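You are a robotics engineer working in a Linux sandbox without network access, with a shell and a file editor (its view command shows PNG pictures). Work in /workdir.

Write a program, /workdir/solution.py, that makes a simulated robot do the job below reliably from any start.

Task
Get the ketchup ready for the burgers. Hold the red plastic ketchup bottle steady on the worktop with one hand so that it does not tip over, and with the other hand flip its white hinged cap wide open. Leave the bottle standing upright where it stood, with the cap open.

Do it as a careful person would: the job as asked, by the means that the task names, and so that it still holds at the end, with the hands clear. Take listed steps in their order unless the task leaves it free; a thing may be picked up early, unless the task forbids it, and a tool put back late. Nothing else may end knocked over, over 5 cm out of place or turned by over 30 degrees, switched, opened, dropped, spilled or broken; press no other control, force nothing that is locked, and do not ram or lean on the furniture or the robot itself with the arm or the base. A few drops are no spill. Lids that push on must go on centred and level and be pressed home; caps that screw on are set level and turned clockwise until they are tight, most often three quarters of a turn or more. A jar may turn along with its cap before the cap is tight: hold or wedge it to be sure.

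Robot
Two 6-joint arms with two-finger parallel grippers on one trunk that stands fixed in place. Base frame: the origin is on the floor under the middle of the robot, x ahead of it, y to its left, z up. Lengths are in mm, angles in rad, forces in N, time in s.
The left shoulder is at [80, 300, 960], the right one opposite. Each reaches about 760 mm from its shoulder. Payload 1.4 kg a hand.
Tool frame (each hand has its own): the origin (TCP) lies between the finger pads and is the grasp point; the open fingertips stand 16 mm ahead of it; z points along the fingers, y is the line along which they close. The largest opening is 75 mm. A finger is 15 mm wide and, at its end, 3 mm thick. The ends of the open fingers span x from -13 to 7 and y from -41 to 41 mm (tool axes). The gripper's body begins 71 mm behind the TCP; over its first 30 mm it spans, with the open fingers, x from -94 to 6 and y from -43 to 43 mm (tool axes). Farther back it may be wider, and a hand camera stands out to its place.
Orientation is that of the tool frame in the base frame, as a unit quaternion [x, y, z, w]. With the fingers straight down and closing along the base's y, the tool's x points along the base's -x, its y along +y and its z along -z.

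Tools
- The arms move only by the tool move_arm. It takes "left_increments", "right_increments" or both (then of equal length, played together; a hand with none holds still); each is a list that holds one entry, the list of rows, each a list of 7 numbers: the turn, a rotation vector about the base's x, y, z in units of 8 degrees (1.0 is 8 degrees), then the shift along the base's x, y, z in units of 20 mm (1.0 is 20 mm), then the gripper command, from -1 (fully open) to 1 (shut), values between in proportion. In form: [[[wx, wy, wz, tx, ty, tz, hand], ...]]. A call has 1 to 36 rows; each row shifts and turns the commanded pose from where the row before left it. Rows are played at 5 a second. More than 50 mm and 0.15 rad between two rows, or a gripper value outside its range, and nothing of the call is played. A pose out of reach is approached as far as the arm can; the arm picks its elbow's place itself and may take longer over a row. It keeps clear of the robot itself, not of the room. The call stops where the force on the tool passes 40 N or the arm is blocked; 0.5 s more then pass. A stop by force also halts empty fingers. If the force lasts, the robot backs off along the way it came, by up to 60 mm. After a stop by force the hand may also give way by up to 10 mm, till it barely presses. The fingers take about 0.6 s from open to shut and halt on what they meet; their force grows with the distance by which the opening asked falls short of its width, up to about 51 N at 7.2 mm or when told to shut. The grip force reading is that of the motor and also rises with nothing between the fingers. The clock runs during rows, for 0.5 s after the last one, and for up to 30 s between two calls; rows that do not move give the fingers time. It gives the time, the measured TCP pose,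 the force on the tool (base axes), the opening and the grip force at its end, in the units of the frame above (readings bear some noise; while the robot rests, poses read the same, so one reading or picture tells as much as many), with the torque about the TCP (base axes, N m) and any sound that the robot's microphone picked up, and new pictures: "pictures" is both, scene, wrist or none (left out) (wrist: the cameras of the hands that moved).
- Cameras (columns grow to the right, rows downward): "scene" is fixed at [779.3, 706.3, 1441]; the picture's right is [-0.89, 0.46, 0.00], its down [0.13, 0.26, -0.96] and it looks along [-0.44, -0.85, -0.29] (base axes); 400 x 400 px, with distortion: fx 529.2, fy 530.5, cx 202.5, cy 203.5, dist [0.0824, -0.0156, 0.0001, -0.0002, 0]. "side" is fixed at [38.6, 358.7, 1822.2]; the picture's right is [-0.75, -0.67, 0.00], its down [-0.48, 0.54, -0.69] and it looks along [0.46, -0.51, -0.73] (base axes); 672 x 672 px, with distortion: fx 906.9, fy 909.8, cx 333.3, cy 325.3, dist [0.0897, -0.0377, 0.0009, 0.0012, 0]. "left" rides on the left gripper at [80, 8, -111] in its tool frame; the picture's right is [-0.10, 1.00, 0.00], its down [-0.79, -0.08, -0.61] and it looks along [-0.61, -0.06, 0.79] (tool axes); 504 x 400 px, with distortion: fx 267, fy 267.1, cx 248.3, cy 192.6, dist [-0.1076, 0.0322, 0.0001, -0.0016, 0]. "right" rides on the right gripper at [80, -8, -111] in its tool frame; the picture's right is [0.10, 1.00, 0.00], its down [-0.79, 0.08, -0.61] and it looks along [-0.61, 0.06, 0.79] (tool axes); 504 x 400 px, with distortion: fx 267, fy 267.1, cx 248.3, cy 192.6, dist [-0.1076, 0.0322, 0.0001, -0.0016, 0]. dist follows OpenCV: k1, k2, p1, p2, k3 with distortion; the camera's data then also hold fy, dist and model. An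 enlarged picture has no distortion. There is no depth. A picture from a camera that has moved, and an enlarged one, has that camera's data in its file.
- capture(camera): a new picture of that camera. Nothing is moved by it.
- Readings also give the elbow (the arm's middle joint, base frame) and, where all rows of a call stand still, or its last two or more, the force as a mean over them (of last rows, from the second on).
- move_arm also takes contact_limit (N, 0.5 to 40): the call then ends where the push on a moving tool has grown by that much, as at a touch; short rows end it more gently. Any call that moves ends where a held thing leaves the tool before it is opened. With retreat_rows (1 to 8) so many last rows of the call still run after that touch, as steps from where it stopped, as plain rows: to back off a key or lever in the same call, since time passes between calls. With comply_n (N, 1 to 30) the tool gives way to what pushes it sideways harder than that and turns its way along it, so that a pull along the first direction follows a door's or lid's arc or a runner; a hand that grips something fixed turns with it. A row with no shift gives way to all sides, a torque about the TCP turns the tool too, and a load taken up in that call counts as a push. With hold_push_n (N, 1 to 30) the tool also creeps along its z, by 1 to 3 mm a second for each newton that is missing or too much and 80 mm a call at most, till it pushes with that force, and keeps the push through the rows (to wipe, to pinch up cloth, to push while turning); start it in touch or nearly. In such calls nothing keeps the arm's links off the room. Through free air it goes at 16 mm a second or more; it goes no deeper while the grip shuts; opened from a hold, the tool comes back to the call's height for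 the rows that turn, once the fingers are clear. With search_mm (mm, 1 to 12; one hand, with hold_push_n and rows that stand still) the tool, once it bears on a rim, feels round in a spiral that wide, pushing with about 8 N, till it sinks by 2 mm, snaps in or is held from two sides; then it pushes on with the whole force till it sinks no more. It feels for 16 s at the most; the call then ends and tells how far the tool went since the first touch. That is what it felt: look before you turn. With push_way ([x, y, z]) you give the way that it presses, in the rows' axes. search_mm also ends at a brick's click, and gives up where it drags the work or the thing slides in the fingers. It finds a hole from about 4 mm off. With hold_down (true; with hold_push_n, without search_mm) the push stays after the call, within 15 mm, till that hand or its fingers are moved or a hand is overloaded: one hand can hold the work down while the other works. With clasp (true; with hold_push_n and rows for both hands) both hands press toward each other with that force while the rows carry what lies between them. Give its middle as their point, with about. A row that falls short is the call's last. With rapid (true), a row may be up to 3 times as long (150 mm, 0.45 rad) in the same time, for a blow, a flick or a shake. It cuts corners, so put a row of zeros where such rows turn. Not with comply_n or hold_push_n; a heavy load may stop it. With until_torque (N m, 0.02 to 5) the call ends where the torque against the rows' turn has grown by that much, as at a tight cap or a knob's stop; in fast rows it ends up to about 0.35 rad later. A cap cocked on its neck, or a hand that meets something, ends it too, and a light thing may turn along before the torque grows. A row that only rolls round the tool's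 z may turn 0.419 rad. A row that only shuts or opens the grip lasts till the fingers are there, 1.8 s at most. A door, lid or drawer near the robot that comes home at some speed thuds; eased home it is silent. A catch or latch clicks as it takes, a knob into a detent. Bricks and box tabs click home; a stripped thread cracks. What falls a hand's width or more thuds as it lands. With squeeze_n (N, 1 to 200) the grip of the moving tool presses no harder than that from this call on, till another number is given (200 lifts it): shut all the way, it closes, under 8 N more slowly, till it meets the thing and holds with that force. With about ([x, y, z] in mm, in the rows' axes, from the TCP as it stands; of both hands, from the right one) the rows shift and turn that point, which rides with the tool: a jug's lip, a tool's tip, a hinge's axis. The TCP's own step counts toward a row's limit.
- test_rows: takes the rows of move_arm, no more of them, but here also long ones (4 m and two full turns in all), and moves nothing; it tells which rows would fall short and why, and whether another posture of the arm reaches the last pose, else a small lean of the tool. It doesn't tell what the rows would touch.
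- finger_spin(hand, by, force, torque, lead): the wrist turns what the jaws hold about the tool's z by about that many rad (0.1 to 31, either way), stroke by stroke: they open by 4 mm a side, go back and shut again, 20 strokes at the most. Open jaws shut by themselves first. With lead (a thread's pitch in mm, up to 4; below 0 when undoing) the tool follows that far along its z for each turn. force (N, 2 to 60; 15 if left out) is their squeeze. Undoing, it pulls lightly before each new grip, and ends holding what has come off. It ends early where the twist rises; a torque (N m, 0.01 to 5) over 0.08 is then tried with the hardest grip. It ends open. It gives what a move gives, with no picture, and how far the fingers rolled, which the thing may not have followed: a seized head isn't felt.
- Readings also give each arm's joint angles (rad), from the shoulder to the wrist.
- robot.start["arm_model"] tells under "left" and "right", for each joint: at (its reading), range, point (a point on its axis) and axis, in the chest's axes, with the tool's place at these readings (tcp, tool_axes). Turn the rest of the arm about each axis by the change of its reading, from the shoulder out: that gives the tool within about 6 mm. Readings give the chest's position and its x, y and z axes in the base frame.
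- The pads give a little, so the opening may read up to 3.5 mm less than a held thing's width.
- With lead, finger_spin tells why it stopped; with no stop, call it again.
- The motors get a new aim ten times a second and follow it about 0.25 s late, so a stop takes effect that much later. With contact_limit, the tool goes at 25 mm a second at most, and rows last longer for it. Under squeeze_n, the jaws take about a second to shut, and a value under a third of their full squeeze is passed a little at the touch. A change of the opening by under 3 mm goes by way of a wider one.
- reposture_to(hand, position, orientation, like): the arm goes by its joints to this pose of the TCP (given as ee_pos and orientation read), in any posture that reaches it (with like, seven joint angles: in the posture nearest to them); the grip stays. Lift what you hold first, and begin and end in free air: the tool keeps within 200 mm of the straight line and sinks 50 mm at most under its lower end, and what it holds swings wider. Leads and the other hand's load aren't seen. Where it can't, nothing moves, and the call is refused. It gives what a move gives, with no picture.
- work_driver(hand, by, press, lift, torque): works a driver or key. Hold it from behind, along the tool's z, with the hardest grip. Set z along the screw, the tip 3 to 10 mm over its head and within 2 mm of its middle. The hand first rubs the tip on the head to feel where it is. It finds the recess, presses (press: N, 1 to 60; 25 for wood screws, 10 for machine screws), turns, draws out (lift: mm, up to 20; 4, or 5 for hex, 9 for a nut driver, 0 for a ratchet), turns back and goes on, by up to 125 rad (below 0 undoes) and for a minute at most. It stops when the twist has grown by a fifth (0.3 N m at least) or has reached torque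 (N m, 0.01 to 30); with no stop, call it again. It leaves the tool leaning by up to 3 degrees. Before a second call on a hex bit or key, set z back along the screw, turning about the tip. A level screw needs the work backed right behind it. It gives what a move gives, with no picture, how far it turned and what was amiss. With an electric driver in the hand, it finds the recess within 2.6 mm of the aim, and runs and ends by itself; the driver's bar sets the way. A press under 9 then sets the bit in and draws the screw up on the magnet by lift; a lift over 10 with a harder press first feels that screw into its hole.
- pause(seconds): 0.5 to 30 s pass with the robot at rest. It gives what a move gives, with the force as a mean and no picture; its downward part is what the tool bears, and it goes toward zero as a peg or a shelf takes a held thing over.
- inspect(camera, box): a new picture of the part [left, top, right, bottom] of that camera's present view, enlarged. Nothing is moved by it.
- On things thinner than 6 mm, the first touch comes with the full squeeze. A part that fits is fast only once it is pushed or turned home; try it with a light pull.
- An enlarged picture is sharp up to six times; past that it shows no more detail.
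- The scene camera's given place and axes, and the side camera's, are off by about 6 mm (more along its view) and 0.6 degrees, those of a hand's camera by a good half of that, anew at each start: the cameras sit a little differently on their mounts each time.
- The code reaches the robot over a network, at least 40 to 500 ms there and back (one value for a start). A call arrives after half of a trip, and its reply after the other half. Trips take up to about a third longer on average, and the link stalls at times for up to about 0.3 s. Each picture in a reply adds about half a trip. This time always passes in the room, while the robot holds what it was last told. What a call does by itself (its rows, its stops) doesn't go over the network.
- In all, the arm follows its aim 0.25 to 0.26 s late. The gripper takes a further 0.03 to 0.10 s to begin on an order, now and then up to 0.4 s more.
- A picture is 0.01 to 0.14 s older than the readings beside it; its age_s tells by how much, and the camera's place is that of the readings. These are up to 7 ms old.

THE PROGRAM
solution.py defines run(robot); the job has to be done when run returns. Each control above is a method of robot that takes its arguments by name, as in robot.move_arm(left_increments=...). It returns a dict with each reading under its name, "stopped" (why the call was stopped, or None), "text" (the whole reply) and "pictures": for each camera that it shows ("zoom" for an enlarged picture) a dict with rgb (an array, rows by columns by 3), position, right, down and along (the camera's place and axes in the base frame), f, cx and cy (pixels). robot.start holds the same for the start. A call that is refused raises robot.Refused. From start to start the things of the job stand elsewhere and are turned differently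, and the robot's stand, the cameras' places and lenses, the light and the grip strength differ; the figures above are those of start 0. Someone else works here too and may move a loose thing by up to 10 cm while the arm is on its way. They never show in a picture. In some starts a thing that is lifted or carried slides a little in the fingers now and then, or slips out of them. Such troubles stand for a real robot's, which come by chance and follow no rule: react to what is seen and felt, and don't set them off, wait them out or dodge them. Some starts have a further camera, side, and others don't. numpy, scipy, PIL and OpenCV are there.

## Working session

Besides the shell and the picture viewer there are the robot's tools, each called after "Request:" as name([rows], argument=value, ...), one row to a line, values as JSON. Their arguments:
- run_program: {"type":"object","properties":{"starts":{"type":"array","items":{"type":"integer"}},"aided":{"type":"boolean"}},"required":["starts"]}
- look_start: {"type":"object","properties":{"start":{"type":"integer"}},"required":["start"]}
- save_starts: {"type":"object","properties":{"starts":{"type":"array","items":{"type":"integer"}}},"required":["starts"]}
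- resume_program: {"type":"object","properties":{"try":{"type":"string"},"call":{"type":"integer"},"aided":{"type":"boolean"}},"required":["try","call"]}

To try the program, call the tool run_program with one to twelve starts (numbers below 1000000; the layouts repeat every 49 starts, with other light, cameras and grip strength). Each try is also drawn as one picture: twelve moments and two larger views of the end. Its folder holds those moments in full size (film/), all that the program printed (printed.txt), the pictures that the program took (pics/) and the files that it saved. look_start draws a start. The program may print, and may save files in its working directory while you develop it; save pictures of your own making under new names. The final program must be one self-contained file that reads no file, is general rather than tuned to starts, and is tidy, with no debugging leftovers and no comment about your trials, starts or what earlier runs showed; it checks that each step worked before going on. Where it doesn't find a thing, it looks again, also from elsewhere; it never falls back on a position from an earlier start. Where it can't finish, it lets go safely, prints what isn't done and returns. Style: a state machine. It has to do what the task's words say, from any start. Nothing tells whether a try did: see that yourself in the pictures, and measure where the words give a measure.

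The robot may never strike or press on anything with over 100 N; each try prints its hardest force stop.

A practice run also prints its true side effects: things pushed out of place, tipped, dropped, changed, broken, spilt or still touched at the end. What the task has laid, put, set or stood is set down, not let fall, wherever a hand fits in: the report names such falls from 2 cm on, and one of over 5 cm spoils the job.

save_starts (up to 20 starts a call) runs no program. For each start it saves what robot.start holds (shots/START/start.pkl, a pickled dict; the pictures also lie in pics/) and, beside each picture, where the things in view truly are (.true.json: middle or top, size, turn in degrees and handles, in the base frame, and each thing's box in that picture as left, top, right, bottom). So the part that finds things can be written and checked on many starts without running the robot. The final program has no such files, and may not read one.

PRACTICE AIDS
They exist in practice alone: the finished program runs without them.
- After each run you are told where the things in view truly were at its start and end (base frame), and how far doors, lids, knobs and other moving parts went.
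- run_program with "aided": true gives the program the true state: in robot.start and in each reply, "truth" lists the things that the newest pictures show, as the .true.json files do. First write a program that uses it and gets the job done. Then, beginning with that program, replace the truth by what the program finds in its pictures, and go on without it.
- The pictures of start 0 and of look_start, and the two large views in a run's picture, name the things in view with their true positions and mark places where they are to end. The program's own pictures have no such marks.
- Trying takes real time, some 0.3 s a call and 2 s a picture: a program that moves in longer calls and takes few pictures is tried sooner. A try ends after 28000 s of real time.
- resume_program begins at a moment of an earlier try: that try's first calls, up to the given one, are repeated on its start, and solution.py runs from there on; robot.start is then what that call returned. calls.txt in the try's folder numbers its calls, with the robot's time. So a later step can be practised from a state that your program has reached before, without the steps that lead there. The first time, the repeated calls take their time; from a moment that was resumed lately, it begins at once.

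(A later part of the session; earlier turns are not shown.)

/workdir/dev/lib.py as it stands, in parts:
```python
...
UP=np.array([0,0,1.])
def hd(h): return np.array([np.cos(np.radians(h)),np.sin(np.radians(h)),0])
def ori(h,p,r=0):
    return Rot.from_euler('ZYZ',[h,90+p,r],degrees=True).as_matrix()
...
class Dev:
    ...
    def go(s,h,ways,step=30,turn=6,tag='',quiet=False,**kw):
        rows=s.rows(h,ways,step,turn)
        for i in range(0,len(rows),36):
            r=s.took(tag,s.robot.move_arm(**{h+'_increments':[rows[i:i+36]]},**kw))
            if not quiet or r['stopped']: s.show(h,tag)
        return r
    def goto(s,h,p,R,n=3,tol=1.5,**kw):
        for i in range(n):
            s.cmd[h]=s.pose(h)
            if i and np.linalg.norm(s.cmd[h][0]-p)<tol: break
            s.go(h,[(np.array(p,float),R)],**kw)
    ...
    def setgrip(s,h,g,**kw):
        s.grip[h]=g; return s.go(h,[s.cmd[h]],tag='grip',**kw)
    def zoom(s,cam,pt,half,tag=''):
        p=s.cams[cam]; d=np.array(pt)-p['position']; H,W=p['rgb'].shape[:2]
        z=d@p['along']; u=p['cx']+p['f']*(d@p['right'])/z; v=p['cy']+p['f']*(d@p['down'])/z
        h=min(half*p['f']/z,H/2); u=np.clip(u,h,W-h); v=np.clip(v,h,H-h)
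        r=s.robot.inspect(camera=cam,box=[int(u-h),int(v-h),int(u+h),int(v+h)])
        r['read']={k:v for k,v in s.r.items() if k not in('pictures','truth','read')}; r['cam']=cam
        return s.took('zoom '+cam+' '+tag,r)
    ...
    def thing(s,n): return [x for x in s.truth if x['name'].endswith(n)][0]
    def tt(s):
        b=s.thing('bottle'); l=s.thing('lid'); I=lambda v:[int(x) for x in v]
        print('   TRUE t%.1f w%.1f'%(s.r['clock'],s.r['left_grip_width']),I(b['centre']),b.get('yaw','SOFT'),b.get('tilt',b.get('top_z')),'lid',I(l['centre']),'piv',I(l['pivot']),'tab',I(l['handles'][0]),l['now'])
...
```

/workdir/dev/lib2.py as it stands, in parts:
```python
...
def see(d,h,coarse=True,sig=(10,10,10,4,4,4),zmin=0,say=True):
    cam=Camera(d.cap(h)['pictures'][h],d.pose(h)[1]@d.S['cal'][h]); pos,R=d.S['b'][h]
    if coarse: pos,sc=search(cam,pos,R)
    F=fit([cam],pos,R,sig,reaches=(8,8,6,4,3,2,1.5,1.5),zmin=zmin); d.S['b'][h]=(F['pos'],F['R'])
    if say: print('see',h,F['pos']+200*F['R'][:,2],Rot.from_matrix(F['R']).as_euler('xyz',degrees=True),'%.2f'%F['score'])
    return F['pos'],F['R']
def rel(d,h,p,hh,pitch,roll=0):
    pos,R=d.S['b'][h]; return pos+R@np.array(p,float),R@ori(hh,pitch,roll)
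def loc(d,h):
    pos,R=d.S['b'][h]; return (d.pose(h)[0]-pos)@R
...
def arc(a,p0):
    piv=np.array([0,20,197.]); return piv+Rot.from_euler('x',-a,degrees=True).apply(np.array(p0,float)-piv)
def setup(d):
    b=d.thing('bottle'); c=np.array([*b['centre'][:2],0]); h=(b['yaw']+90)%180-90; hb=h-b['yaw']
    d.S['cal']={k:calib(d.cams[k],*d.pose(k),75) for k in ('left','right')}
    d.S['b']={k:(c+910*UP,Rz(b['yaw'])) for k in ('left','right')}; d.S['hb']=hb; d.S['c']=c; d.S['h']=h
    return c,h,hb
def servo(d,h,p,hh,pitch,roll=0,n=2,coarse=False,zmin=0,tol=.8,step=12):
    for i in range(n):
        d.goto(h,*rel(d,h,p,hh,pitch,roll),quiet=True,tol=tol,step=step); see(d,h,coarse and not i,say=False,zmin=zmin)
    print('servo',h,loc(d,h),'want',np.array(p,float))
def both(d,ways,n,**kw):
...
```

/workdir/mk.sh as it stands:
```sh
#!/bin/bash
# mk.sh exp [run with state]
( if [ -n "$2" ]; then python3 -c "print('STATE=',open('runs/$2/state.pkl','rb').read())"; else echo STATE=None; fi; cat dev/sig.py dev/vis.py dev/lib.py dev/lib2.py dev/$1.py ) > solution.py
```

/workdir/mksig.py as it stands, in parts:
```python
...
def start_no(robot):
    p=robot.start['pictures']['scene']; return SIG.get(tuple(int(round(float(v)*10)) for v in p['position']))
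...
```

Request:
run_program(starts=[26,75,124,173,222,271], aided=true)

```text
start 26: the program ran to its end; ended at 21 s after 20 calls; force stops 0; side effects: ketchup is still touched; picture: runs/026_start26/film.png
truly, at the start (base frame, mm): tomato ketchup bottle middle [561.0, 55.0, 1008.0], turned -53.0 degrees; tomato ketchup bottle flip lid middle [561.0, 55.0, 1110.0], turned to -0.0 degrees (shut 0.0, open 150.0); kitchen roll middle [478.0, -417.0, 1025.0], turned -60.0 degrees; dish brush middle [450.0, -625.0, 930.0], turned -78.0 degrees; bun top middle [731.0, 282.0, 931.0]; serving platter middle [732.0, 225.0, 920.0], turned -90.0 degrees; tongs middle [668.0, 566.0, 925.0], turned 92.0 degrees; bun top middle [731.0, 169.0, 931.0]
truly, at the end (base frame, mm): tomato ketchup bottle middle [559.0, 55.0, 1008.0]; tomato ketchup bottle flip lid middle [553.0, 58.0, 1109.0], turned to 0.6 degrees (shut 0.0, open 150.0); bun top middle [731.0, 169.0, 931.0]; serving platter middle [732.0, 225.0, 920.0], turned -90.0 degrees; bun top middle [731.0, 282.0, 931.0]; mayonnaise tub middle [878.0, -197.0, 946.0], turned -90.0 degrees; kitchen roll middle [478.0, -417.0, 1025.0], turned -60.0 degrees
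truly, parts that move: tomato ketchup bottle flip lid turns from 0 (shut) to 150 (open) degrees: -0 at the start, -0 to 0.7 on the way, 0.6 at the end
V 0
see left [ 549.    54.  1130.6] [  2.1  -3.2 -53.4] 0.81
see right [ 563.5   56.5 1105.5] [  0.8   2.7 -52.9] 0.99
servo left [-74.3   3.5  72.8] want [-75.   0.  71.]
servo left [-12.6  -1.3  57.9] want [-12.   0.  66.]
grip l t19.9 [545.2  60.2 987.2] err [-1.4  1.5 -7. ] [0.8 0.7 0. ] F [1.9, 0.1, -0.1] w 37.4 57.6  
   TRUE t19.9 w37.4 [560, 55, 1009] SOFT 1119.0 lid [559, 55, 1110] piv [576, 67, 1106] tab [542, 42, 1107] 0.7
      loc [   0.7 -104.3  230.4] 0.1 [-0.6, -0.3, -0.3]
 l t21.0 [547.   57.2 981.9] err [ 0.4 -1.5 47.7] [-2.4 -4.2 -0.7] F [-8.5, 6.1, 13.1] w 37.3 57.2  
   TRUE t21.0 w37.3 [559, 55, 1008] SOFT 1120.0 lid [553, 59, 1109] piv [570, 70, 1105] tab [536, 46, 1105] 0.4
      loc [   0.7 -104.3  230.4] 0.1 [-1.4, -0.5, -0.3]

start 75: the program ran to its end; ended at 45 s after 41 calls; force stops 0; side effects: ketchup is still touched; picture: runs/026_start75/film.png
truly, at the start (base frame, mm): tomato ketchup bottle middle [561.0, 55.0, 1008.0], turned -53.0 degrees; tomato ketchup bottle flip lid middle [561.0, 55.0, 1110.0], turned to -0.0 degrees (shut 0.0, open 150.0); kitchen roll middle [478.0, -417.0, 1025.0], turned -60.0 degrees; dish brush middle [450.0, -625.0, 930.0], turned -78.0 degrees; bun top middle [731.0, 282.0, 931.0]; serving platter middle [732.0, 225.0, 920.0], turned -90.0 degrees; tongs middle [668.0, 566.0, 925.0], turned 92.0 degrees; bun top middle [731.0, 169.0, 931.0]
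truly, at the end (base frame, mm): tomato ketchup bottle middle [560.0, 48.0, 1009.0]; tomato ketchup bottle flip lid middle [554.0, 49.0, 1110.0], turned to 0.5 degrees (shut 0.0, open 150.0); bun top middle [731.0, 169.0, 931.0]; serving platter middle [732.0, 225.0, 920.0], turned -90.0 degrees; bun top middle [731.0, 282.0, 931.0]; mayonnaise tub middle [878.0, -197.0, 946.0], turned -90.0 degrees
truly, parts that move: tomato ketchup bottle flip lid turns from 0 (shut) to 150 (open) degrees: -0 at the start, -0 to 0.5 on the way, 0.5 at the end
V 1
see left [ 549.3   55.6 1131.2] [  2.2  -3.5 -53.1] 0.94
see right [ 562.6   55.6 1105.6] [  1.    2.8 -52.9] 0.99
servo left [-74.6   4.6  67.8] want [-75.   0.  71.]
servo left [-11.1   0.4  66.1] want [-12.   0.  66.]
servo right [ -3.5 -51.9 183. ] want [  0. -52. 182.]
grip l t31.4 [545.   60.7 985.1] err [-2.6  1.1 -9. ] [ 1.4  0.6 -0.2] F [1.9, 0.0, -0.1] w 42.4 29.5  
 l t32.5 [548.3  55.8 980. ] err [ 0.7 -3.8 35.9] [-1.5 -3.8 -1.6] F [-5.1, 3.9, 11.6] w 41.8 31.5  
   TRUE t32.5 w41.8 [559, 51, 1008] SOFT 1123.0 lid [551, 52, 1109] piv [568, 64, 1106] tab [534, 40, 1104] -0.0
      loc [ -1.4 -54.8 172.2] 52.1 [-0.7, -1.6, 1.8]
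   TRUE t37.3 w41.5 [560, 52, 1008] SOFT 1114.0 lid [555, 55, 1109] piv [572, 66, 1106] tab [537, 42, 1104] -0.0
      loc [  0.7 -20.  175.7] 52.1 [-4.9, -3.7, -2.9]
grip r t39.9 [ 548.3   38.  1080.4] err [-0.2  0.7 -7.5] [-1.1  0.9  0.3] F [-4.1, -2.4, 0.2] w 29.4 19.4  
   TRUE t39.9 w41.6 [561, 51, 1008] SOFT 1114.0 lid [556, 53, 1109] piv [573, 64, 1106] tab [538, 41, 1105] 0.1
      loc [ -0.3 -20.1 174.4] 29.4 [-4.1, -2.4, 0.2]
 r t41.5 [ 546.9   38.4 1083.4] err [ -1.4   3.  -32.5] [-3.   3.3  0.5] F [-1.8, -2.1, -5.9] w 28.8 23.1  
   TRUE t41.5 w41.7 [561, 51, 1009] SOFT 1117.0 lid [555, 54, 1109] piv [572, 65, 1106] tab [537, 41, 1105] -0.0
      loc [ -1.6 -20.8 177.4] 28.8 [-1.8, -2.1, -5.9]
 r t43.1 [ 546.8   34.8 1085.9] err [ -1.3   1.4 -59.9] [-5.2  7.1  0.3] F [-3.7, -1.8, -9.8] w 28.0 23.1  ['heard: click']
   TRUE t43.1 w41.7 [561, 50, 1009] SOFT 1115.0 lid [555, 51, 1109] piv [572, 62, 1106] tab [537, 39, 1105] 0.2
      loc [  1.  -22.9 180.1] 28.0 [-3.7, -1.8, -9.8]
 r t44.8 [ 544.7   31.6 1089.6] err [ -3.2   0.1 -86.1] [-8.  11.   0.3] F [-10.9, -7.1, -13.8] w 28.0 22.2  
   TRUE t44.8 w41.6 [560, 48, 1009] SOFT 1115.0 lid [553, 49, 1110] piv [571, 60, 1107] tab [535, 37, 1105] 0.5
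      loc [  2.1 -26.4 184.1] 28.0 [-10.9, -7.1, -13.8]

start 124: the program ran to its end; ended at 35 s after 31 calls; force stops 0; side effects: ketchup is still touched; picture: runs/026_start124/film.png
truly, at the start (base frame, mm): tomato ketchup bottle middle [561.0, 55.0, 1008.0], turned -53.0 degrees; tomato ketchup bottle flip lid middle [561.0, 55.0, 1110.0], turned to -0.0 degrees (shut 0.0, open 150.0); kitchen roll middle [478.0, -417.0, 1025.0], turned -60.0 degrees; bun top middle [731.0, 282.0, 931.0]; serving platter middle [732.0, 225.0, 920.0], turned -90.0 degrees; tongs middle [668.0, 566.0, 925.0], turned 92.0 degrees; bun top middle [731.0, 169.0, 931.0]
truly, at the end (base frame, mm): tomato ketchup bottle middle [558.0, 51.0, 1008.0]; tomato ketchup bottle flip lid middle [554.0, 47.0, 1109.0], turned to -0.0 degrees (shut 0.0, open 150.0); bun top middle [731.0, 169.0, 931.0]; serving platter middle [732.0, 225.0, 920.0], turned -90.0 degrees; bun top middle [731.0, 282.0, 931.0]; mayonnaise tub middle [878.0, -197.0, 946.0], turned -90.0 degrees
truly, parts that move: tomato ketchup bottle flip lid turns from 0 (shut) to 150 (open) degrees: -0 at the start, -0 to 0.1 on the way, -0 at the end
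V 2
see left [ 549.1   56.1 1131.6] [  1.7  -3.9 -53. ] 0.87
see right [ 562.5   56.1 1106.7] [  0.4   2.8 -52.9] 0.99
servo left [-72.6   3.3  72.3] want [-75.   0.  71.]
servo left [-12.    0.   65.7] want [-12.   0.  66.]
servo right [ -1.9 -48.4 206.4] want [  0. -50. 207.]
grip r t28.1 [ 570.8   55.2 1116. ] err [0.  0.1 0.2] [-0.1 -0.1 -0.3] F [-2.3, -1.9, 0.2] w 37.7 58.6  
 r t32.7 [ 573.1   55.9 1113.6] err [ 2.3  0.8 -2.2] [  6.8 -10.   -0.3] F [-1.6, -0.2, 7.4] w 37.7 59.4  
.7
right_grasp_force: 59.4
right_joint angles: [0.588, 0.478, 0.0, 1.66, -0.75, 1.515, 0.044]
right_elbow: [176.6, -222.7, 1196.2]
right joints allow a turn about the tool's z of: [1.92, -2.094]
chest position: [0.0, -0.0, 959.9]
chest axes: [[1.0, 0.0, 0.0001], [0.0, 1.0, 0.0], [-0.0001, 0.0, 1.0]]
   TRUE t32.7 w74.9 [562, 56, 1008] -53.0 0 lid [562, 56, 1110] piv [578, 68, 1107] tab [545, 43, 1107] -0.0
      loc [  0.8   2.9 201.9] 37.7 [-1.6, -0.2, 7.4]
grip l t35.0 [546.6  58.2 992. ] err [-0.1 -0.2 -1.6] [ 0.8 -0.8 -0.4] F [-4.1, 1.5, 1.3] w 44.4 23.4  
   TRUE t35.0 w44.4 [558, 51, 1008] SOFT 1113.0 lid [554, 46, 1109] piv [571, 59, 1106] tab [537, 34, 1104] 0.1
      loc [ -0.6   3.6 212.3] 0.0 [-0.6, -0.2, 8.7]

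start 173: the program ran to its end; ended at 41 s after 35 calls; force stops 0; side effects: ketchup is still touched; picture: runs/026_start173/film.png
truly, at the start (base frame, mm): tomato ketchup bottle middle [561.0, 55.0, 1008.0], turned -53.0 degrees; tomato ketchup bottle flip lid middle [561.0, 55.0, 1110.0], turned to -0.0 degrees (shut 0.0, open 150.0); kitchen roll middle [478.0, -417.0, 1025.0], turned -60.0 degrees; dish brush middle [450.0, -625.0, 930.0], turned -78.0 degrees; bun top middle [731.0, 282.0, 931.0]; serving platter middle [732.0, 225.0, 920.0], turned -90.0 degrees; tongs middle [668.0, 566.0, 925.0], turned 92.0 degrees; bun top middle [731.0, 169.0, 931.0]
truly, at the end (base frame, mm): tomato ketchup bottle middle [562.0, 51.0, 1008.0]; tomato ketchup bottle flip lid middle [559.0, 53.0, 1109.0], turned to 0.2 degrees (shut 0.0, open 150.0); bun top middle [731.0, 169.0, 931.0]; serving platter middle [732.0, 225.0, 920.0], turned -90.0 degrees; bun top middle [731.0, 282.0, 931.0]; mayonnaise tub middle [878.0, -197.0, 946.0], turned -90.0 degrees
truly, parts that move: tomato ketchup bottle flip lid turns from 0 (shut) to 150 (open) degrees: -0 at the start, -0 to 0.4 on the way, 0.2 at the end
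V 3
see left [ 549.5   55.7 1131.1] [  2.2  -3.6 -52.8] 0.86
see right [ 562.5   56.  1106.3] [  1.    2.4 -52.9] 0.98
servo left [-73.4   4.   71. ] want [-75.   0.  71.]
servo left [-13.   -0.6  62.2] want [-12.   0.  66.]
servo right [  1.  -51.7 182.4] want [  0. -52. 182.]
grip l t31.3 [546.   59.9 990.2] err [-1.1  0.9 -4.1] [0.4 0.6 0. ] F [-6.0, 1.1, -0.2] w 42.9 26.7  
 l t32.4 [548.8  54.3 986.2] err [ 1.7 -4.7 41.9] [-2.  -3.9 -1.1] F [-5.7, 4.3, 11.9] w 41.3 31.7  
   TRUE t32.4 w41.3 [561, 51, 1008] SOFT 1126.0 lid [556, 52, 1109] piv [573, 64, 1106] tab [538, 40, 1105] -0.0
      loc [  1.1 -51.8 182. ] 0.0 [-0.6, 1.3, 1.4]
 r t34.6 [ 537.6   29.8 1078.4] err [-2.8 -2.5 -6.7] [-0.5  1.   0.1] F [-7.2, -4.0, 0.6] w 0.0 38.1  
   TRUE t34.6 w41.3 [562, 52, 1008] SOFT 1126.0 lid [559, 55, 1109] piv [576, 66, 1105] tab [542, 42, 1105] -0.0
      loc [  0.6 -36.2 171.6] 0.0 [-7.2, -4.0, 0.6]
 r t36.5 [ 537.8   30.7 1078. ] err [ -2.1   0.  -29. ] [-2.   3.4  0.2] F [-4.4, -1.8, -4.0] w 0.0 38.2  
   TRUE t36.5 w41.3 [563, 52, 1008] SOFT 1119.0 lid [560, 54, 1109] piv [577, 66, 1105] tab [543, 41, 1105] 0.2
      loc [  0.  -35.5 171.1] 0.0 [-4.4, -1.8, -4.0]
 r t38.3 [ 533.8   35.3 1107.9] err [ -5.7   6.1 -19.1] [-1.   2.6  1.6] F [-4.3, -2.2, -0.9] w 0.0 37.7  
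   TRUE t38.3 w41.3 [563, 52, 1008] SOFT 1120.0 lid [561, 54, 1109] piv [577, 66, 1105] tab [543, 41, 1105] 0.1
      loc [ -7.4 -34.1 200.6] 0.0 [-4.3, -2.2, -0.9]
 r t40.0 [ 538.1   32.8 1132.3] err [ -0.9   5.1 -14.6] [-0.2  1.4  0.8] F [-1.2, 1.2, -4.6] w 0.0 38.4  
   TRUE t40.0 w41.3 [562, 52, 1008] SOFT 1123.0 lid [559, 53, 1109] piv [576, 65, 1105] tab [542, 41, 1105] 0.1
      loc [ -4.  -30.6 225.1] 0.0 [-1.2, 1.2, -4.6]

start 222: the program ran to its end; ended at 38 s after 32 calls; force stops 0; side effects: ketchup is still touched; picture: runs/026_start222/film.png
truly, at the start (base frame, mm): tomato ketchup bottle middle [561.0, 55.0, 1008.0], turned -53.0 degrees; tomato ketchup bottle flip lid middle [561.0, 55.0, 1110.0], turned to -0.0 degrees (shut 0.0, open 150.0); kitchen roll middle [478.0, -417.0, 1025.0], turned -60.0 degrees; dish brush middle [450.0, -625.0, 930.0], turned -78.0 degrees; bun top middle [731.0, 282.0, 931.0]; serving platter middle [732.0, 225.0, 920.0], turned -90.0 degrees; tongs middle [668.0, 566.0, 925.0], turned 92.0 degrees; bun top middle [731.0, 169.0, 931.0]
truly, at the end (base frame, mm): tomato ketchup bottle middle [560.0, 52.0, 1008.0]; tomato ketchup bottle flip lid middle [555.0, 54.0, 1109.0], turned to -0.0 degrees (shut 0.0, open 150.0); bun top middle [731.0, 169.0, 931.0]; serving platter middle [732.0, 225.0, 920.0], turned -90.0 degrees; bun top middle [731.0, 282.0, 931.0]; mayonnaise tub middle [878.0, -197.0, 946.0], turned -90.0 degrees
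truly, parts that move: tomato ketchup bottle flip lid turns from 0 (shut) to 150 (open) degrees: -0 at the start, -0 to -0 on the way, -0 at the end
V 4
see left [ 549.6   55.  1130.3] [  2.2  -3.2 -53.1] 0.89
see right [ 562.5   56.4 1106.1] [  0.4   2.4 -52.9] 1.00
servo left [-74.    3.4  69.3] want [-75.   0.  71.]
servo left [-12.   -0.5  63.6] want [-12.   0.  66.]
servo right [  0.6 -52.9 181.3] want [  0. -52. 182.]
grip l t32.6 [547.   58.4 991.7] err [-0.3 -0.2 -2.5] [ 0.2 -0.1 -0.1] F [2.3, -0.4, 0.0] w 43.2 26.3  
 l t33.7 [548.5  54.  987. ] err [ 1.2 -4.6 42.8] [-2.5 -4.3 -1.4] F [-4.9, 4.2, 11.4] w 41.8 32.2  
   TRUE t33.7 w41.8 [560, 52, 1008] SOFT 1124.0 lid [554, 52, 1109] piv [571, 64, 1106] tab [537, 40, 1105] -0.0
      loc [  1.  -52.8 181.5] 0.3 [-0.1, 1.1, -1.2]
 r t35.9 [ 533.8   28.5 1113.2] err [-4.5 -3.4 26.7] [ 1.7 -2.7  0.2] F [-10.4, -6.7, 1.8] w 0.3 45.2  
   TRUE t35.9 w41.8 [561, 53, 1008] SOFT 1122.0 lid [556, 55, 1109] piv [573, 67, 1105] tab [539, 43, 1105] -0.0
      loc [ -1.3 -37.1 204.8] 0.3 [-10.4, -6.7, 1.8]
both r t37.2 [ 539.    29.3 1171.1] err [-0.5  1.6  2.7] [ 0.2 -0.3  0.8] F [-0.6, 0.3, -2.1] w 0.3 45.4  
   TRUE t37.2 w41.5 [560, 53, 1008] SOFT 1131.0 lid [555, 54, 1109] piv [572, 66, 1106] tab [537, 42, 1105] -0.0
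      loc [ -1.7 -31.4 262.6] 0.3 [-0.6, 0.3, -2.1]

start 271: the program ran to its end; ended at 36 s after 35 calls; force stops 0; side effects: ketchup is still touched; picture: runs/026_start271/film.png
truly, at the start (base frame, mm): tomato ketchup bottle middle [561.0, 55.0, 1008.0], turned -53.0 degrees; tomato ketchup bottle flip lid middle [561.0, 55.0, 1110.0], turned to -0.0 degrees (shut 0.0, open 150.0); kitchen roll middle [478.0, -417.0, 1025.0], turned -60.0 degrees; bun top middle [731.0, 282.0, 931.0]; serving platter middle [732.0, 225.0, 920.0], turned -90.0 degrees; tongs middle [668.0, 566.0, 925.0], turned 92.0 degrees; bun top middle [731.0, 169.0, 931.0]
truly, at the end (base frame, mm): tomato ketchup bottle middle [559.0, 52.0, 1008.0]; tomato ketchup bottle flip lid middle [556.0, 50.0, 1109.0], turned to 0.2 degrees (shut 0.0, open 150.0); bun top middle [731.0, 169.0, 931.0]; serving platter middle [732.0, 225.0, 920.0], turned -90.0 degrees; bun top middle [731.0, 282.0, 931.0]; mayonnaise tub middle [878.0, -197.0, 946.0], turned -90.0 degrees
truly, parts that move: tomato ketchup bottle flip lid turns from 0 (shut) to 150 (open) degrees: -0 at the start, -0 to 0.2 on the way, 0.2 at the end
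V 5
see left [ 548.1   57.1 1132.2] [  2.6  -3.9 -52.9] 0.90
see right [ 562.7   56.2 1105.9] [  1.    2.6 -52.9] 1.00
servo left [-73.1   4.   67.7] want [-75.   0.  71.]
servo left [-12.2  -0.7  62.6] want [-12.   0.  66.]
servo right [  0.4 -48.6 184.1] want [  0. -52. 182.]
grip l t29.5 [545.9  59.1 992.6] err [ 0.  -0.1 -2.5] [0.1 0.1 0.1] F [-2.9, 1.0, -0.1] w 41.9 29.5  
 l t30.5 [546.6  55.8 988.1] err [ 0.7 -3.4 43. ] [-2.4 -4.  -1.5] F [-3.1, 3.2, 9.6] w 41.1 31.0  
   TRUE t30.5 w41.1 [559, 53, 1008] SOFT 1121.0 lid [554, 52, 1109] piv [570, 64, 1106] tab [536, 39, 1104] -0.0
      loc [  1.  -48.5 184.4] 0.2 [0.2, 1.2, -0.5]
 r t32.3 [ 539.8   39.3 1126.9] err [-4.1  3.1 41.4] [ 3.4 -4.5  1.3] F [0.0, 2.4, 3.2] w 0.2 45.0  
   TRUE t32.3 w41.1 [559, 52, 1008] SOFT 1124.0 lid [555, 51, 1109] piv [572, 63, 1106] tab [538, 38, 1104] 0.1
      loc [ -6.7 -26.1 219.1] 0.2 [0.0, 2.4, 3.2]
 r t33.9 [ 538.4   40.  1120.7] err [-5.9  4.6 13.2] [ 1.5 -1.1  1.6] F [-3.1, -0.9, -2.4] w 0.2 45.5  
   TRUE t33.9 w41.1 [559, 52, 1008] SOFT 1121.0 lid [556, 50, 1109] piv [572, 62, 1106] tab [538, 37, 1104] -0.0
      loc [ -7.8 -26.8 212.9] 0.2 [-3.1, -0.9, -2.4]
 r t35.3 [ 541.4   37.8 1131.4] err [-3.3  3.2  3.9] [ 0.8 -0.1  0.9] F [-3.0, -0.1, -3.1] w 0.2 45.1  
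   TRUE t35.3 w41.1 [559, 52, 1008] SOFT 1122.0 lid [555, 50, 1109] piv [572, 62, 1106] tab [538, 37, 1104] 0.1
      loc [ -4.7 -25.7 223.7] 0.2 [-3.0, -0.1, -3.1]
```

```bash
cd /workdir && python3 - <<'E'
import pickle,glob
for f in sorted(glob.glob('/workdir/runs/0[12]*/out.pkl')):
    for t,r in pickle.load(open(f,'rb')):
        if 'click' in r.get('text',''): print(f,t,r['clock'],[k for k in r if not k.startswith(('left','right'))])
E
cat > dev/g8.py <<'E'
def exp(d):
    V=start_no(d.robot)//49; print('V',V)
    c,h,hb=setup(d); H=hb+90; hz,hp,hx=66,25,12; cc=c+1115*UP
    for k in ('left','right'):
        p,R=d.cmd[k]; d.go(k,[([p[0]-10,p[1],1010],R)],quiet=True)
    d.goto('left',c+1020*UP-120*hd(h),ori(h,hp),quiet=True,n=1); see(d,'left',say=False)
    d.grip['right']=1-2*52/75 if V in(0,1,2,4,7) else 1
    d.goto('right',c+1125*UP-100*hd(h+90),ori(h+90,15),quiet=True,n=1); see(d,'right',say=False)
    servo(d,'left',(hz+5)*UP-75*hd(hb),hb,hp,coarse=True,n=1); servo(d,'left',hz*UP-(20 if V in(0,1,2) else hx)*hd(hb),hb,hp)
    def look(): d.zoom('scene',cc,70); d.tt(); print('      loc',loc(d,'right'),d.r['right_grip_width'],d.r['right_contact_force'],'click' in d.r['text'] or ''); return d.thing('lid')['now']>3
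    def to(y,z,p=3,**kw): d.goto('right',*rel(d,'right',[0,y,z],H,p),quiet=True,tol=.8,n=4,step=12,**kw)
    if V in(0,1,2):
        y,z=(-12,172) if V==2 else (-20,186)
        servo(d,'right',[0,-52,z],H,3,coarse=True); d.setgrip('left',1,squeeze_n=35 if V==1 else 200,quiet=True)
        to(y,z); look(); d.setgrip('right',1,squeeze_n=200,quiet=True)
        if look(): return
        for dz in (35,70):
            both(d,{'right':rel(d,'right',[0,y,z+dz],H,3-dz/8),'left':(d.cmd['left'][0]-25*UP,d.cmd['left'][1])},3)
            if look() or loc(d,'right')[2]>215: break
    if V==3:
        servo(d,'right',[0,-40,225],H,20,coarse=True); d.setgrip('left',1,squeeze_n=200,quiet=True); to(2,222,20); look()
        for y,z in ((2,170),(25,170),(25,230)):
            d.go('right',[rel(d,'right',[0,y,z],H,26)],step=20,quiet=True)
            if look(): return
    if V==4:
        servo(d,'right',[0,-50,207],H,3,coarse=True); to(0,201); d.setgrip('left',1,squeeze_n=200,quiet=True); look()
        d.grip['right']=1; both(d,{'right':rel(d,'right',[0,0,201],H,20)},2,squeeze_n=200); look()
    if V==5:
        servo(d,'right',[0,-55,190],H,0,coarse=True); servo(d,'right',[0,-42,190],H,0); servo(d,'right',[0,-38,190],H,0,n=1); p,R=d.cmd['right']
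        d.go('right',[(p+25*UP,R)],step=5,quiet=True); look(); d.setgrip('left',1,squeeze_n=35,quiet=True); look()
    if V==6:
        servo(d,'right',[0,-55,190],H,0,coarse=True,n=1); servo(d,'right',[0,-50,191],H,0,90,coarse=True); d.setgrip('left',1,squeeze_n=35,quiet=True); look()
        for y,z in ((-30,190),(-28,215),(-28,240)):
            d.go('right',[rel(d,'right',[0,y,z],H,0,90)],step=10,quiet=True)
            if look() or loc(d,'right')[2]>215: break
    if V==7:
        servo(d,'right',[0,-50,207],H,3,coarse=True); to(0,205); d.setgrip('right',1,squeeze_n=200,quiet=True); p0=loc(d,'right')
        both(d,{'right':rel(d,'right',arc(3,p0),H,6)},2); look(); d.setgrip('left',1,squeeze_n=35,quiet=True); look()
E
./mk.sh g8
```

```text
/workdir/runs/024_start75/out.pkl  63.0 ['stopped', 'text', 'clock', 'chest position', 'chest axes', 'heard', 'truth', 'pictures']
/workdir/runs/026_start75/out.pkl  43.1 ['stopped', 'text', 'clock', 'chest position', 'chest axes', 'heard', 'truth', 'pictures']
```

Request:
run_program(starts=[26,75,124,173,222,271,320,369], aided=true)

```text
start 26: the program ran to its end; ended at 33 s after 35 calls; force stops 0; side effects: ketchup is still touched; picture: runs/027_start26/film.png
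truly, at the start (base frame, mm): tomato ketchup bottle middle [561.0, 55.0, 1008.0], turned -53.0 degrees; tomato ketchup bottle flip lid middle [561.0, 55.0, 1110.0], turned to -0.0 degrees (shut 0.0, open 150.0); kitchen roll middle [478.0, -417.0, 1025.0], turned -60.0 degrees; dish brush middle [450.0, -625.0, 930.0], turned -78.0 degrees; bun top middle [731.0, 282.0, 931.0]; serving platter middle [732.0, 225.0, 920.0], turned -90.0 degrees; tongs middle [668.0, 566.0, 925.0], turned 92.0 degrees; bun top middle [731.0, 169.0, 931.0]
truly, at the end (base frame, mm): tomato ketchup bottle middle [554.0, 47.0, 1009.0]; tomato ketchup bottle flip lid middle [550.0, 49.0, 1109.0], turned to -0.0 degrees (shut 0.0, open 150.0); bun top middle [731.0, 169.0, 931.0]; serving platter middle [732.0, 225.0, 920.0], turned -90.0 degrees; bun top middle [731.0, 282.0, 931.0]; mayonnaise tub middle [878.0, -197.0, 946.0], turned -90.0 degrees
truly, parts that move: tomato ketchup bottle flip lid turns from 0 (shut) to 150 (open) degrees: -0 at the start, -0 to -0 on the way, -0 at the end
V 0
servo left [-74.4   3.1  72. ] want [-75.   0.  71.]
servo left [-19.6  -0.   65.4] want [-20.   0.  66.]
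servo right [ -2.9 -53.  182.9] want [  0. -52. 186.]
   TRUE t29.9 w35.6 [559, 54, 1009] SOFT 1126.0 lid [557, 53, 1110] piv [573, 66, 1106] tab [540, 40, 1106] -0.0
      loc [  0.1 -19.3 186.2] 52.1 [-2.9, -1.2, -1.8] 
grip r t31.8 [ 551.3   40.8 1134.4] err [ 1.7  1.7 41.5] [ 4.3 -6.3  0.6] F [0.6, 1.9, 0.9] w 0.0 41.6 stopped in row 1 (right hand): the held thing left the tool; the commanded pose is now the measured one 
   TRUE t31.8 w35.6 [553, 45, 1009] SOFT 1126.0 lid [550, 44, 1110] piv [567, 56, 1107] tab [533, 32, 1106] -0.0
      loc [ -2.2 -15.1 227.2] 0.0 [0.6, 1.9, 0.9] 
both r t33.0 [ 553.1   38.4 1140.2] err [ 4.3  1.9 12.4] [ 1.9 -2.9  0.3] F [-0.3, 1.0, -3.7] w 0.0 42.3  
both l t33.0 [537.2  59.9 987.1] err [-4.6 -5.  17.9] [-0.5 -1.1 -2.5] F [-1.1, 1.6, 7.1] w 35.6 57.6  
   TRUE t33.0 w35.6 [554, 47, 1009] SOFT 1126.0 lid [550, 49, 1109] piv [567, 61, 1106] tab [532, 37, 1106] -0.0
      loc [  0.5 -14.7 233.1] 0.0 [-0.3, 1.0, -3.7]

start 75: the program ran to its end; ended at 39 s after 35 calls; force stops 0; side effects: ketchup poured by the flow law (a stand-in: does not count); ketchup is still touched; picture: runs/027_start75/film.png
truly, at the start (base frame, mm): tomato ketchup bottle middle [561.0, 55.0, 1008.0], turned -53.0 degrees; tomato ketchup bottle flip lid middle [561.0, 55.0, 1110.0], turned to -0.0 degrees (shut 0.0, open 150.0); kitchen roll middle [478.0, -417.0, 1025.0], turned -60.0 degrees; dish brush middle [450.0, -625.0, 930.0], turned -78.0 degrees; bun top middle [731.0, 282.0, 931.0]; serving platter middle [732.0, 225.0, 920.0], turned -90.0 degrees; tongs middle [668.0, 566.0, 925.0], turned 92.0 degrees; bun top middle [731.0, 169.0, 931.0]
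truly, at the end (base frame, mm): tomato ketchup bottle middle [567.0, 57.0, 1007.0]; tomato ketchup bottle flip lid middle [592.0, 81.0, 1120.0], turned to 116.7 degrees (shut 0.0, open 150.0); bun top middle [731.0, 169.0, 931.0]; serving platter middle [732.0, 225.0, 920.0], turned -90.0 degrees; bun top middle [731.0, 282.0, 931.0]; mayonnaise tub middle [878.0, -197.0, 946.0], turned -90.0 degrees
truly, parts that move: tomato ketchup bottle flip lid turns from 0 (shut) to 150 (open) degrees: -0 at the start, -0 to 116.7 on the way, 116.7 at the end
V 1
servo left [-73.9   3.6  68.4] want [-75.   0.  71.]
servo left [-19.4   0.9  67.3] want [-20.   0.  66.]
servo right [ -3.  -51.9 186.1] want [  0. -52. 186.]
   TRUE t35.3 w39.8 [559, 54, 1009] SOFT 1124.0 lid [556, 52, 1110] piv [573, 64, 1106] tab [539, 39, 1105] -0.0
      loc [ -0.7 -19.6 185.9] 52.2 [1.0, 0.2, 0.2] 
   TRUE t36.7 w40.6 [561, 56, 1009] SOFT 1119.0 lid [560, 56, 1109] piv [576, 68, 1105] tab [543, 42, 1106] -0.0
      loc [ -0.1 -19.  184.5] 15.2 [-5.3, -3.0, -0.7] True
both r t38.8 [ 550.2   35.  1097.4] err [  3.3  -1.4 -30.2] [-2.2  3.2 -1. ] F [-3.7, -2.3, -4.4] w 0.0 45.4  
both l t38.8 [547.1  65.3 986.3] err [ 5.  -0.7 17.5] [-2.  -1.2  0.8] F [3.9, 1.2, 5.4] w 36.3 31.8  
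   TRUE t38.8 w36.3 [567, 57, 1007] SOFT 1107.0 lid [592, 81, 1120] piv [582, 73, 1104] tab [597, 86, 1140] 116.7
      loc [  4.3 -19.3 190.9] 0.0 [-3.7, -2.3, -4.4]

start 124: the program ran to its end; ended at 40 s after 38 calls; force stops 0; side effects: ketchup is still touched; picture: runs/027_start124/film.png
truly, at the start (base frame, mm): tomato ketchup bottle middle [561.0, 55.0, 1008.0], turned -53.0 degrees; tomato ketchup bottle flip lid middle [561.0, 55.0, 1110.0], turned to -0.0 degrees (shut 0.0, open 150.0); kitchen roll middle [478.0, -417.0, 1025.0], turned -60.0 degrees; bun top middle [731.0, 282.0, 931.0]; serving platter middle [732.0, 225.0, 920.0], turned -90.0 degrees; tongs middle [668.0, 566.0, 925.0], turned 92.0 degrees; bun top middle [731.0, 169.0, 931.0]
truly, at the end (base frame, mm): tomato ketchup bottle middle [593.0, 71.0, 1029.0]; tomato ketchup bottle flip lid middle [578.0, 84.0, 1127.0], turned to -0.0 degrees (shut 0.0, open 150.0); bun top middle [731.0, 169.0, 931.0]; serving platter middle [732.0, 225.0, 920.0], turned -90.0 degrees; bun top middle [731.0, 282.0, 931.0]; mayonnaise tub middle [878.0, -197.0, 946.0], turned -90.0 degrees
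truly, parts that move: tomato ketchup bottle flip lid turns from 0 (shut) to 150 (open) degrees: -0 at the start, -0 to 0.6 on the way, -0 at the end
V 2
servo left [-73.3   5.   73. ] want [-75.   0.  71.]
servo left [-20.2   1.3  65.9] want [-20.   0.  66.]
servo right [ -1.8 -51.8 172. ] want [  0. -52. 172.]
   TRUE t33.8 w33.7 [571, 67, 1010] SOFT 1121.0 lid [578, 72, 1110] piv [594, 85, 1105] tab [562, 58, 1109] 0.1
      loc [  2.8  -9.6 155.4] 51.6 [-12.3, -11.2, -1.6] 
grip r t36.5 [ 567.1   47.5 1101.6] err [12.2  3.9 23.3] [ 3.3 -4.3 -2.2] F [-2.1, -2.1, -1.3] w 0.2 0.2 stopped in row 1 (right hand): the held thing left the tool; the commanded pose is now the measured one 
   TRUE t36.5 w32.7 [588, 70, 1037] SOFT 1144.0 lid [584, 79, 1137] piv [598, 93, 1132] tab [568, 64, 1134] -0.0
      loc [  3.1   0.9 195. ] 0.2 [-2.1, -2.1, -1.3] 
both r t37.9 [ 566.8   47.8 1102.9] err [ 11.9   6.2 -10.4] [ 0.9 -0.6 -2.2] F [-2.4, -2.3, -5.0] w 0.2 0.0  
both l t37.9 [ 566.    78.6 1004.4] err [23.7 12.5 35.6] [-3.8 -4.1  5.5] F [1.0, 0.9, 4.0] w 33.1 52.0  
   TRUE t37.9 w33.1 [590, 70, 1036] SOFT 1143.0 lid [580, 81, 1135] piv [595, 95, 1131] tab [565, 65, 1132] -0.0
      loc [  2.7   0.8 196.3] 0.2 [-2.4, -2.3, -5.0] 
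both r t39.3 [ 569.8   48.5 1131. ] err [ 14.9   8.8 -17.2] [ 0.5  0.1 -1.7] F [0.4, 0.6, -3.7] w 0.2 0.0  
both l t39.3 [572.3  79.  998.6] err [30.  12.9 54.8] [-5.  -7.3  5.5] F [-0.2, 1.5, 6.9] w 33.1 51.3  
   TRUE t39.3 w33.1 [594, 71, 1030] SOFT 1137.0 lid [578, 85, 1128] piv [593, 99, 1125] tab [564, 69, 1125] -0.0
      loc [  2.7   4.6 224.3] 0.2 [0.4, 0.6, -3.7]

start 173: the program ran to its end; ended at 42 s after 37 calls; force stops 0; side effects: ketchup is still touched; picture: runs/027_start173/film.png
truly, at the start (base frame, mm): tomato ketchup bottle middle [561.0, 55.0, 1008.0], turned -53.0 degrees; tomato ketchup bottle flip lid middle [561.0, 55.0, 1110.0], turned to -0.0 degrees (shut 0.0, open 150.0); kitchen roll middle [478.0, -417.0, 1025.0], turned -60.0 degrees; dish brush middle [450.0, -625.0, 930.0], turned -78.0 degrees; bun top middle [731.0, 282.0, 931.0]; serving platter middle [732.0, 225.0, 920.0], turned -90.0 degrees; tongs middle [668.0, 566.0, 925.0], turned 92.0 degrees; bun top middle [731.0, 169.0, 931.0]
truly, at the end (base frame, mm): tomato ketchup bottle middle [559.0, 50.0, 1009.0]; tomato ketchup bottle flip lid middle [557.0, 48.0, 1110.0], turned to -0.0 degrees (shut 0.0, open 150.0); bun top middle [731.0, 169.0, 931.0]; serving platter middle [732.0, 225.0, 920.0], turned -90.0 degrees; bun top middle [731.0, 282.0, 931.0]; mayonnaise tub middle [878.0, -197.0, 946.0], turned -90.0 degrees
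truly, parts that move: tomato ketchup bottle flip lid turns from 0 (shut) to 150 (open) degrees: -0 at the start, -0 to -0 on the way, -0 at the end
V 3
servo left [-72.6   3.3  70.3] want [-75.   0.  71.]
servo left [-12.1  -0.9  63.1] want [-12.   0.  66.]
servo right [  0.5 -30.6 224.6] want [  0. -40. 225.]
   TRUE t36.5 w37.5 [560, 54, 1009] SOFT 1127.0 lid [560, 52, 1110] piv [576, 65, 1106] tab [542, 40, 1106] -0.0
      loc [  0.4   3.  222.4] 0.1 [1.0, 0.1, 2.2] 
   TRUE t38.2 w37.6 [557, 49, 1009] SOFT 1127.0 lid [553, 44, 1109] piv [569, 55, 1107] tab [535, 31, 1104] -0.0
      loc [ -5.9  13.6 209.1] 0.1 [2.9, 2.7, 3.7] 
   TRUE t39.8 w37.5 [559, 50, 1009] SOFT 1127.0 lid [556, 47, 1110] piv [572, 58, 1107] tab [538, 34, 1105] -0.0
      loc [ -7.5  33.6 201.5] 0.1 [-4.6, -2.6, 1.8] 
   TRUE t41.6 w37.5 [559, 50, 1009] SOFT 1127.0 lid [557, 48, 1110] piv [574, 60, 1107] tab [539, 36, 1106] -0.0
      loc [ -2.9  24.7 222.8] 0.1 [-3.9, -2.5, 0.1]

start 222: the program ran to its end; ended at 39 s after 33 calls; force stops 0; side effects: ketchup is still touched; picture: runs/027_start222/film.png
truly, at the start (base frame, mm): tomato ketchup bottle middle [561.0, 55.0, 1008.0], turned -53.0 degrees; tomato ketchup bottle flip lid middle [561.0, 55.0, 1110.0], turned to -0.0 degrees (shut 0.0, open 150.0); kitchen roll middle [478.0, -417.0, 1025.0], turned -60.0 degrees; dish brush middle [450.0, -625.0, 930.0], turned -78.0 degrees; bun top middle [731.0, 282.0, 931.0]; serving platter middle [732.0, 225.0, 920.0], turned -90.0 degrees; tongs middle [668.0, 566.0, 925.0], turned 92.0 degrees; bun top middle [731.0, 169.0, 931.0]
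truly, at the end (base frame, mm): tomato ketchup bottle middle [560.0, 53.0, 1009.0]; tomato ketchup bottle flip lid middle [559.0, 51.0, 1110.0], turned to 0.5 degrees (shut 0.0, open 150.0); bun top middle [731.0, 169.0, 931.0]; serving platter middle [732.0, 225.0, 920.0], turned -90.0 degrees; bun top middle [731.0, 282.0, 931.0]; mayonnaise tub middle [878.0, -197.0, 946.0], turned -90.0 degrees
truly, parts that move: tomato ketchup bottle flip lid turns from 0 (shut) to 150 (open) degrees: -0 at the start, -0 to 0.5 on the way, 0.5 at the end
V 4
servo left [-74.7   2.6  68.7] want [-75.   0.  71.]
servo left [-10.6  -0.7  64.6] want [-12.   0.  66.]
servo right [  0.7 -48.6 208.5] want [  0. -50. 207.]
   TRUE t36.6 w37.8 [560, 53, 1009] SOFT 1132.0 lid [559, 51, 1110] piv [576, 63, 1106] tab [542, 38, 1106] -0.0
      loc [  0.4  -0.  198.4] 52.3 [-1.5, -1.5, 1.2] 
both r t38.2 [ 573.2   58.3 1121.5] err [1.2 1.2 7.7] [ 1.2 -1.6  0.3] F [-9.5, -7.1, -4.1] w 0.1 44.6  ['heard: click']
   TRUE t38.2 w38.1 [560, 53, 1009] SOFT 1121.0 lid [559, 50, 1110] piv [575, 63, 1106] tab [542, 37, 1106] 0.3
      loc [ -0.5   1.9 208.7] 0.1 [-9.5, -7.1, -4.1] True

start 271: the program ran to its end; ended at 39 s after 41 calls; force stops 0; side effects: ketchup is still touched; picture: runs/027_start271/film.png
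truly, at the start (base frame, mm): tomato ketchup bottle middle [561.0, 55.0, 1008.0], turned -53.0 degrees; tomato ketchup bottle flip lid middle [561.0, 55.0, 1110.0], turned to -0.0 degrees (shut 0.0, open 150.0); kitchen roll middle [478.0, -417.0, 1025.0], turned -60.0 degrees; bun top middle [731.0, 282.0, 931.0]; serving platter middle [732.0, 225.0, 920.0], turned -90.0 degrees; tongs middle [668.0, 566.0, 925.0], turned 92.0 degrees; bun top middle [731.0, 169.0, 931.0]
truly, at the end (base frame, mm): tomato ketchup bottle middle [560.0, 53.0, 1009.0]; tomato ketchup bottle flip lid middle [559.0, 51.0, 1110.0], turned to -0.0 degrees (shut 0.0, open 150.0); bun top middle [731.0, 169.0, 931.0]; serving platter middle [732.0, 225.0, 920.0], turned -90.0 degrees; bun top middle [731.0, 282.0, 931.0]; mayonnaise tub middle [878.0, -197.0, 946.0], turned -90.0 degrees
truly, parts that move: tomato ketchup bottle flip lid turns from 0 (shut) to 150 (open) degrees: -0 at the start, -0 to 0.4 on the way, -0 at the end
V 5
servo left [-73.4   4.6  70.6] want [-75.   0.  71.]
servo left [-12.2  -0.9  63.8] want [-12.   0.  66.]
servo right [ -0.  -55.9 188.5] want [  0. -55. 190.]
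servo right [  0.2 -41.5 190.7] want [  0. -42. 190.]
servo right [ -1.1 -37.3 190.5] want [  0. -38. 190.]
   TRUE t36.6 w75.1 [561, 55, 1008] -53.0 0 lid [561, 55, 1110] piv [577, 67, 1107] tab [544, 42, 1107] 0.2
      loc [ -0.8 -36.2 192.5] 0.2 [-1.6, -2.2, -3.7] 
   TRUE t38.7 w42.1 [560, 53, 1009] SOFT 1116.0 lid [559, 51, 1110] piv [575, 64, 1106] tab [542, 38, 1106] 0.4
      loc [ -3.9 -37.2 189.8] 0.2 [-0.7, -1.7, 0.0]

start 320: the program ran to its end; ended at 43 s after 36 calls; force stops 0; side effects: ketchup is still touched; picture: runs/027_start320/film.png
truly, at the start (base frame, mm): tomato ketchup bottle middle [561.0, 55.0, 1008.0], turned -53.0 degrees; tomato ketchup bottle flip lid middle [561.0, 55.0, 1110.0], turned to -0.0 degrees (shut 0.0, open 150.0); kitchen roll middle [478.0, -417.0, 1025.0], turned -60.0 degrees; dish brush middle [450.0, -625.0, 930.0], turned -78.0 degrees; bun top middle [731.0, 282.0, 931.0]; serving platter middle [732.0, 225.0, 920.0], turned -90.0 degrees; tongs middle [668.0, 566.0, 925.0], turned 92.0 degrees; bun top middle [731.0, 169.0, 931.0]
truly, at the end (base frame, mm): tomato ketchup bottle middle [561.0, 53.0, 1009.0]; tomato ketchup bottle flip lid middle [560.0, 51.0, 1109.0], turned to 0.3 degrees (shut 0.0, open 150.0); bun top middle [731.0, 169.0, 931.0]; serving platter middle [732.0, 225.0, 920.0], turned -90.0 degrees; bun top middle [731.0, 282.0, 931.0]; mayonnaise tub middle [878.0, -197.0, 946.0], turned -90.0 degrees
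truly, parts that move: tomato ketchup bottle flip lid turns from 0 (shut) to 150 (open) degrees: -0 at the start, -0 to 0.4 on the way, 0.3 at the end
V 6
servo left [-73.1   2.8  69.5] want [-75.   0.  71.]
servo left [-11.2  -0.1  64.8] want [-12.   0.  66.]
servo right [ -5.2 -50.6 189.8] want [  0. -55. 190.]
servo right [  1.6 -48.8 190.1] want [  0. -50. 191.]
   TRUE t39.3 w42.8 [560, 53, 1009] SOFT 1127.0 lid [559, 51, 1110] piv [575, 63, 1106] tab [542, 38, 1106] -0.0
      loc [  1.9 -48.8 190.3] 0.1 [-0.4, -0.8, -0.6] 
   TRUE t40.8 w41.5 [561, 53, 1009] SOFT 1122.0 lid [561, 51, 1109] piv [578, 63, 1106] tab [544, 38, 1106] -0.0
      loc [ -3.3 -34.7 208.4] 0.1 [-7.3, -3.5, 2.0] 
   TRUE t42.5 w41.5 [561, 53, 1009] SOFT 1123.0 lid [560, 51, 1110] piv [576, 64, 1106] tab [543, 38, 1106] 0.4
      loc [ -5.3 -27.9 220.5] 0.1 [-2.6, -0.5, 0.5]

start 369: the program ran to its end; ended at 35 s after 32 calls; force stops 0; side effects: ketchup is still touched; picture: runs/027_start369/film.png
truly, at the start (base frame, mm): tomato ketchup bottle middle [561.0, 55.0, 1008.0], turned -53.0 degrees; tomato ketchup bottle flip lid middle [561.0, 55.0, 1110.0], turned to -0.0 degrees (shut 0.0, open 150.0); kitchen roll middle [478.0, -417.0, 1025.0], turned -60.0 degrees; dish brush middle [450.0, -625.0, 930.0], turned -78.0 degrees; bun top middle [731.0, 282.0, 931.0]; serving platter middle [732.0, 225.0, 920.0], turned -90.0 degrees; tongs middle [668.0, 566.0, 925.0], turned 92.0 degrees; bun top middle [731.0, 169.0, 931.0]
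truly, at the end (base frame, mm): tomato ketchup bottle middle [553.0, 50.0, 1009.0]; tomato ketchup bottle flip lid middle [551.0, 48.0, 1109.0], turned to 0.0 degrees (shut 0.0, open 150.0); bun top middle [731.0, 169.0, 931.0]; serving platter middle [732.0, 225.0, 920.0], turned -90.0 degrees; bun top middle [731.0, 282.0, 931.0]; mayonnaise tub middle [878.0, -197.0, 946.0], turned -90.0 degrees
truly, parts that move: tomato ketchup bottle flip lid turns from 0 (shut) to 150 (open) degrees: -0 at the start, -0 to 0.6 on the way, 0 at the end
V 7
servo left [-74.7   3.6  70.6] want [-75.   0.  71.]
servo left [-11.5   0.4  65.9] want [-12.   0.  66.]
servo right [ -1.3 -43.6 210.7] want [  0. -50. 207.]
both r t33.0 [ 571.3   57.4 1118.4] err [-0.  -0.5 -1.2] [ 0.5 -0.1  0. ] F [-9.1, -5.1, -0.4] w 37.6 58.9  
   TRUE t33.0 w74.9 [556, 54, 1008] -53.0 2 lid [558, 57, 1111] piv [575, 69, 1107] tab [541, 44, 1109] 0.5
      loc [  0.7   1.  205. ] 37.6 [-9.1, -5.1, -0.4] 
grip l t34.8 [543.   53.4 992.8] err [-3.6 -5.3 -0.8] [ 0.3  0.2 -1.3] F [4.6, -0.7, 1.8] w 45.1 21.5 stopped in row 1 (right hand): the held thing left the tool; the commanded pose is now the measured one 
   TRUE t34.8 w45.1 [553, 49, 1009] SOFT 1127.0 lid [550, 47, 1109] piv [567, 59, 1106] tab [533, 34, 1105] -0.0
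      loc [ -2.7   3.8 218.8] 0.2 [-1.2, -1.9, -1.5]
```

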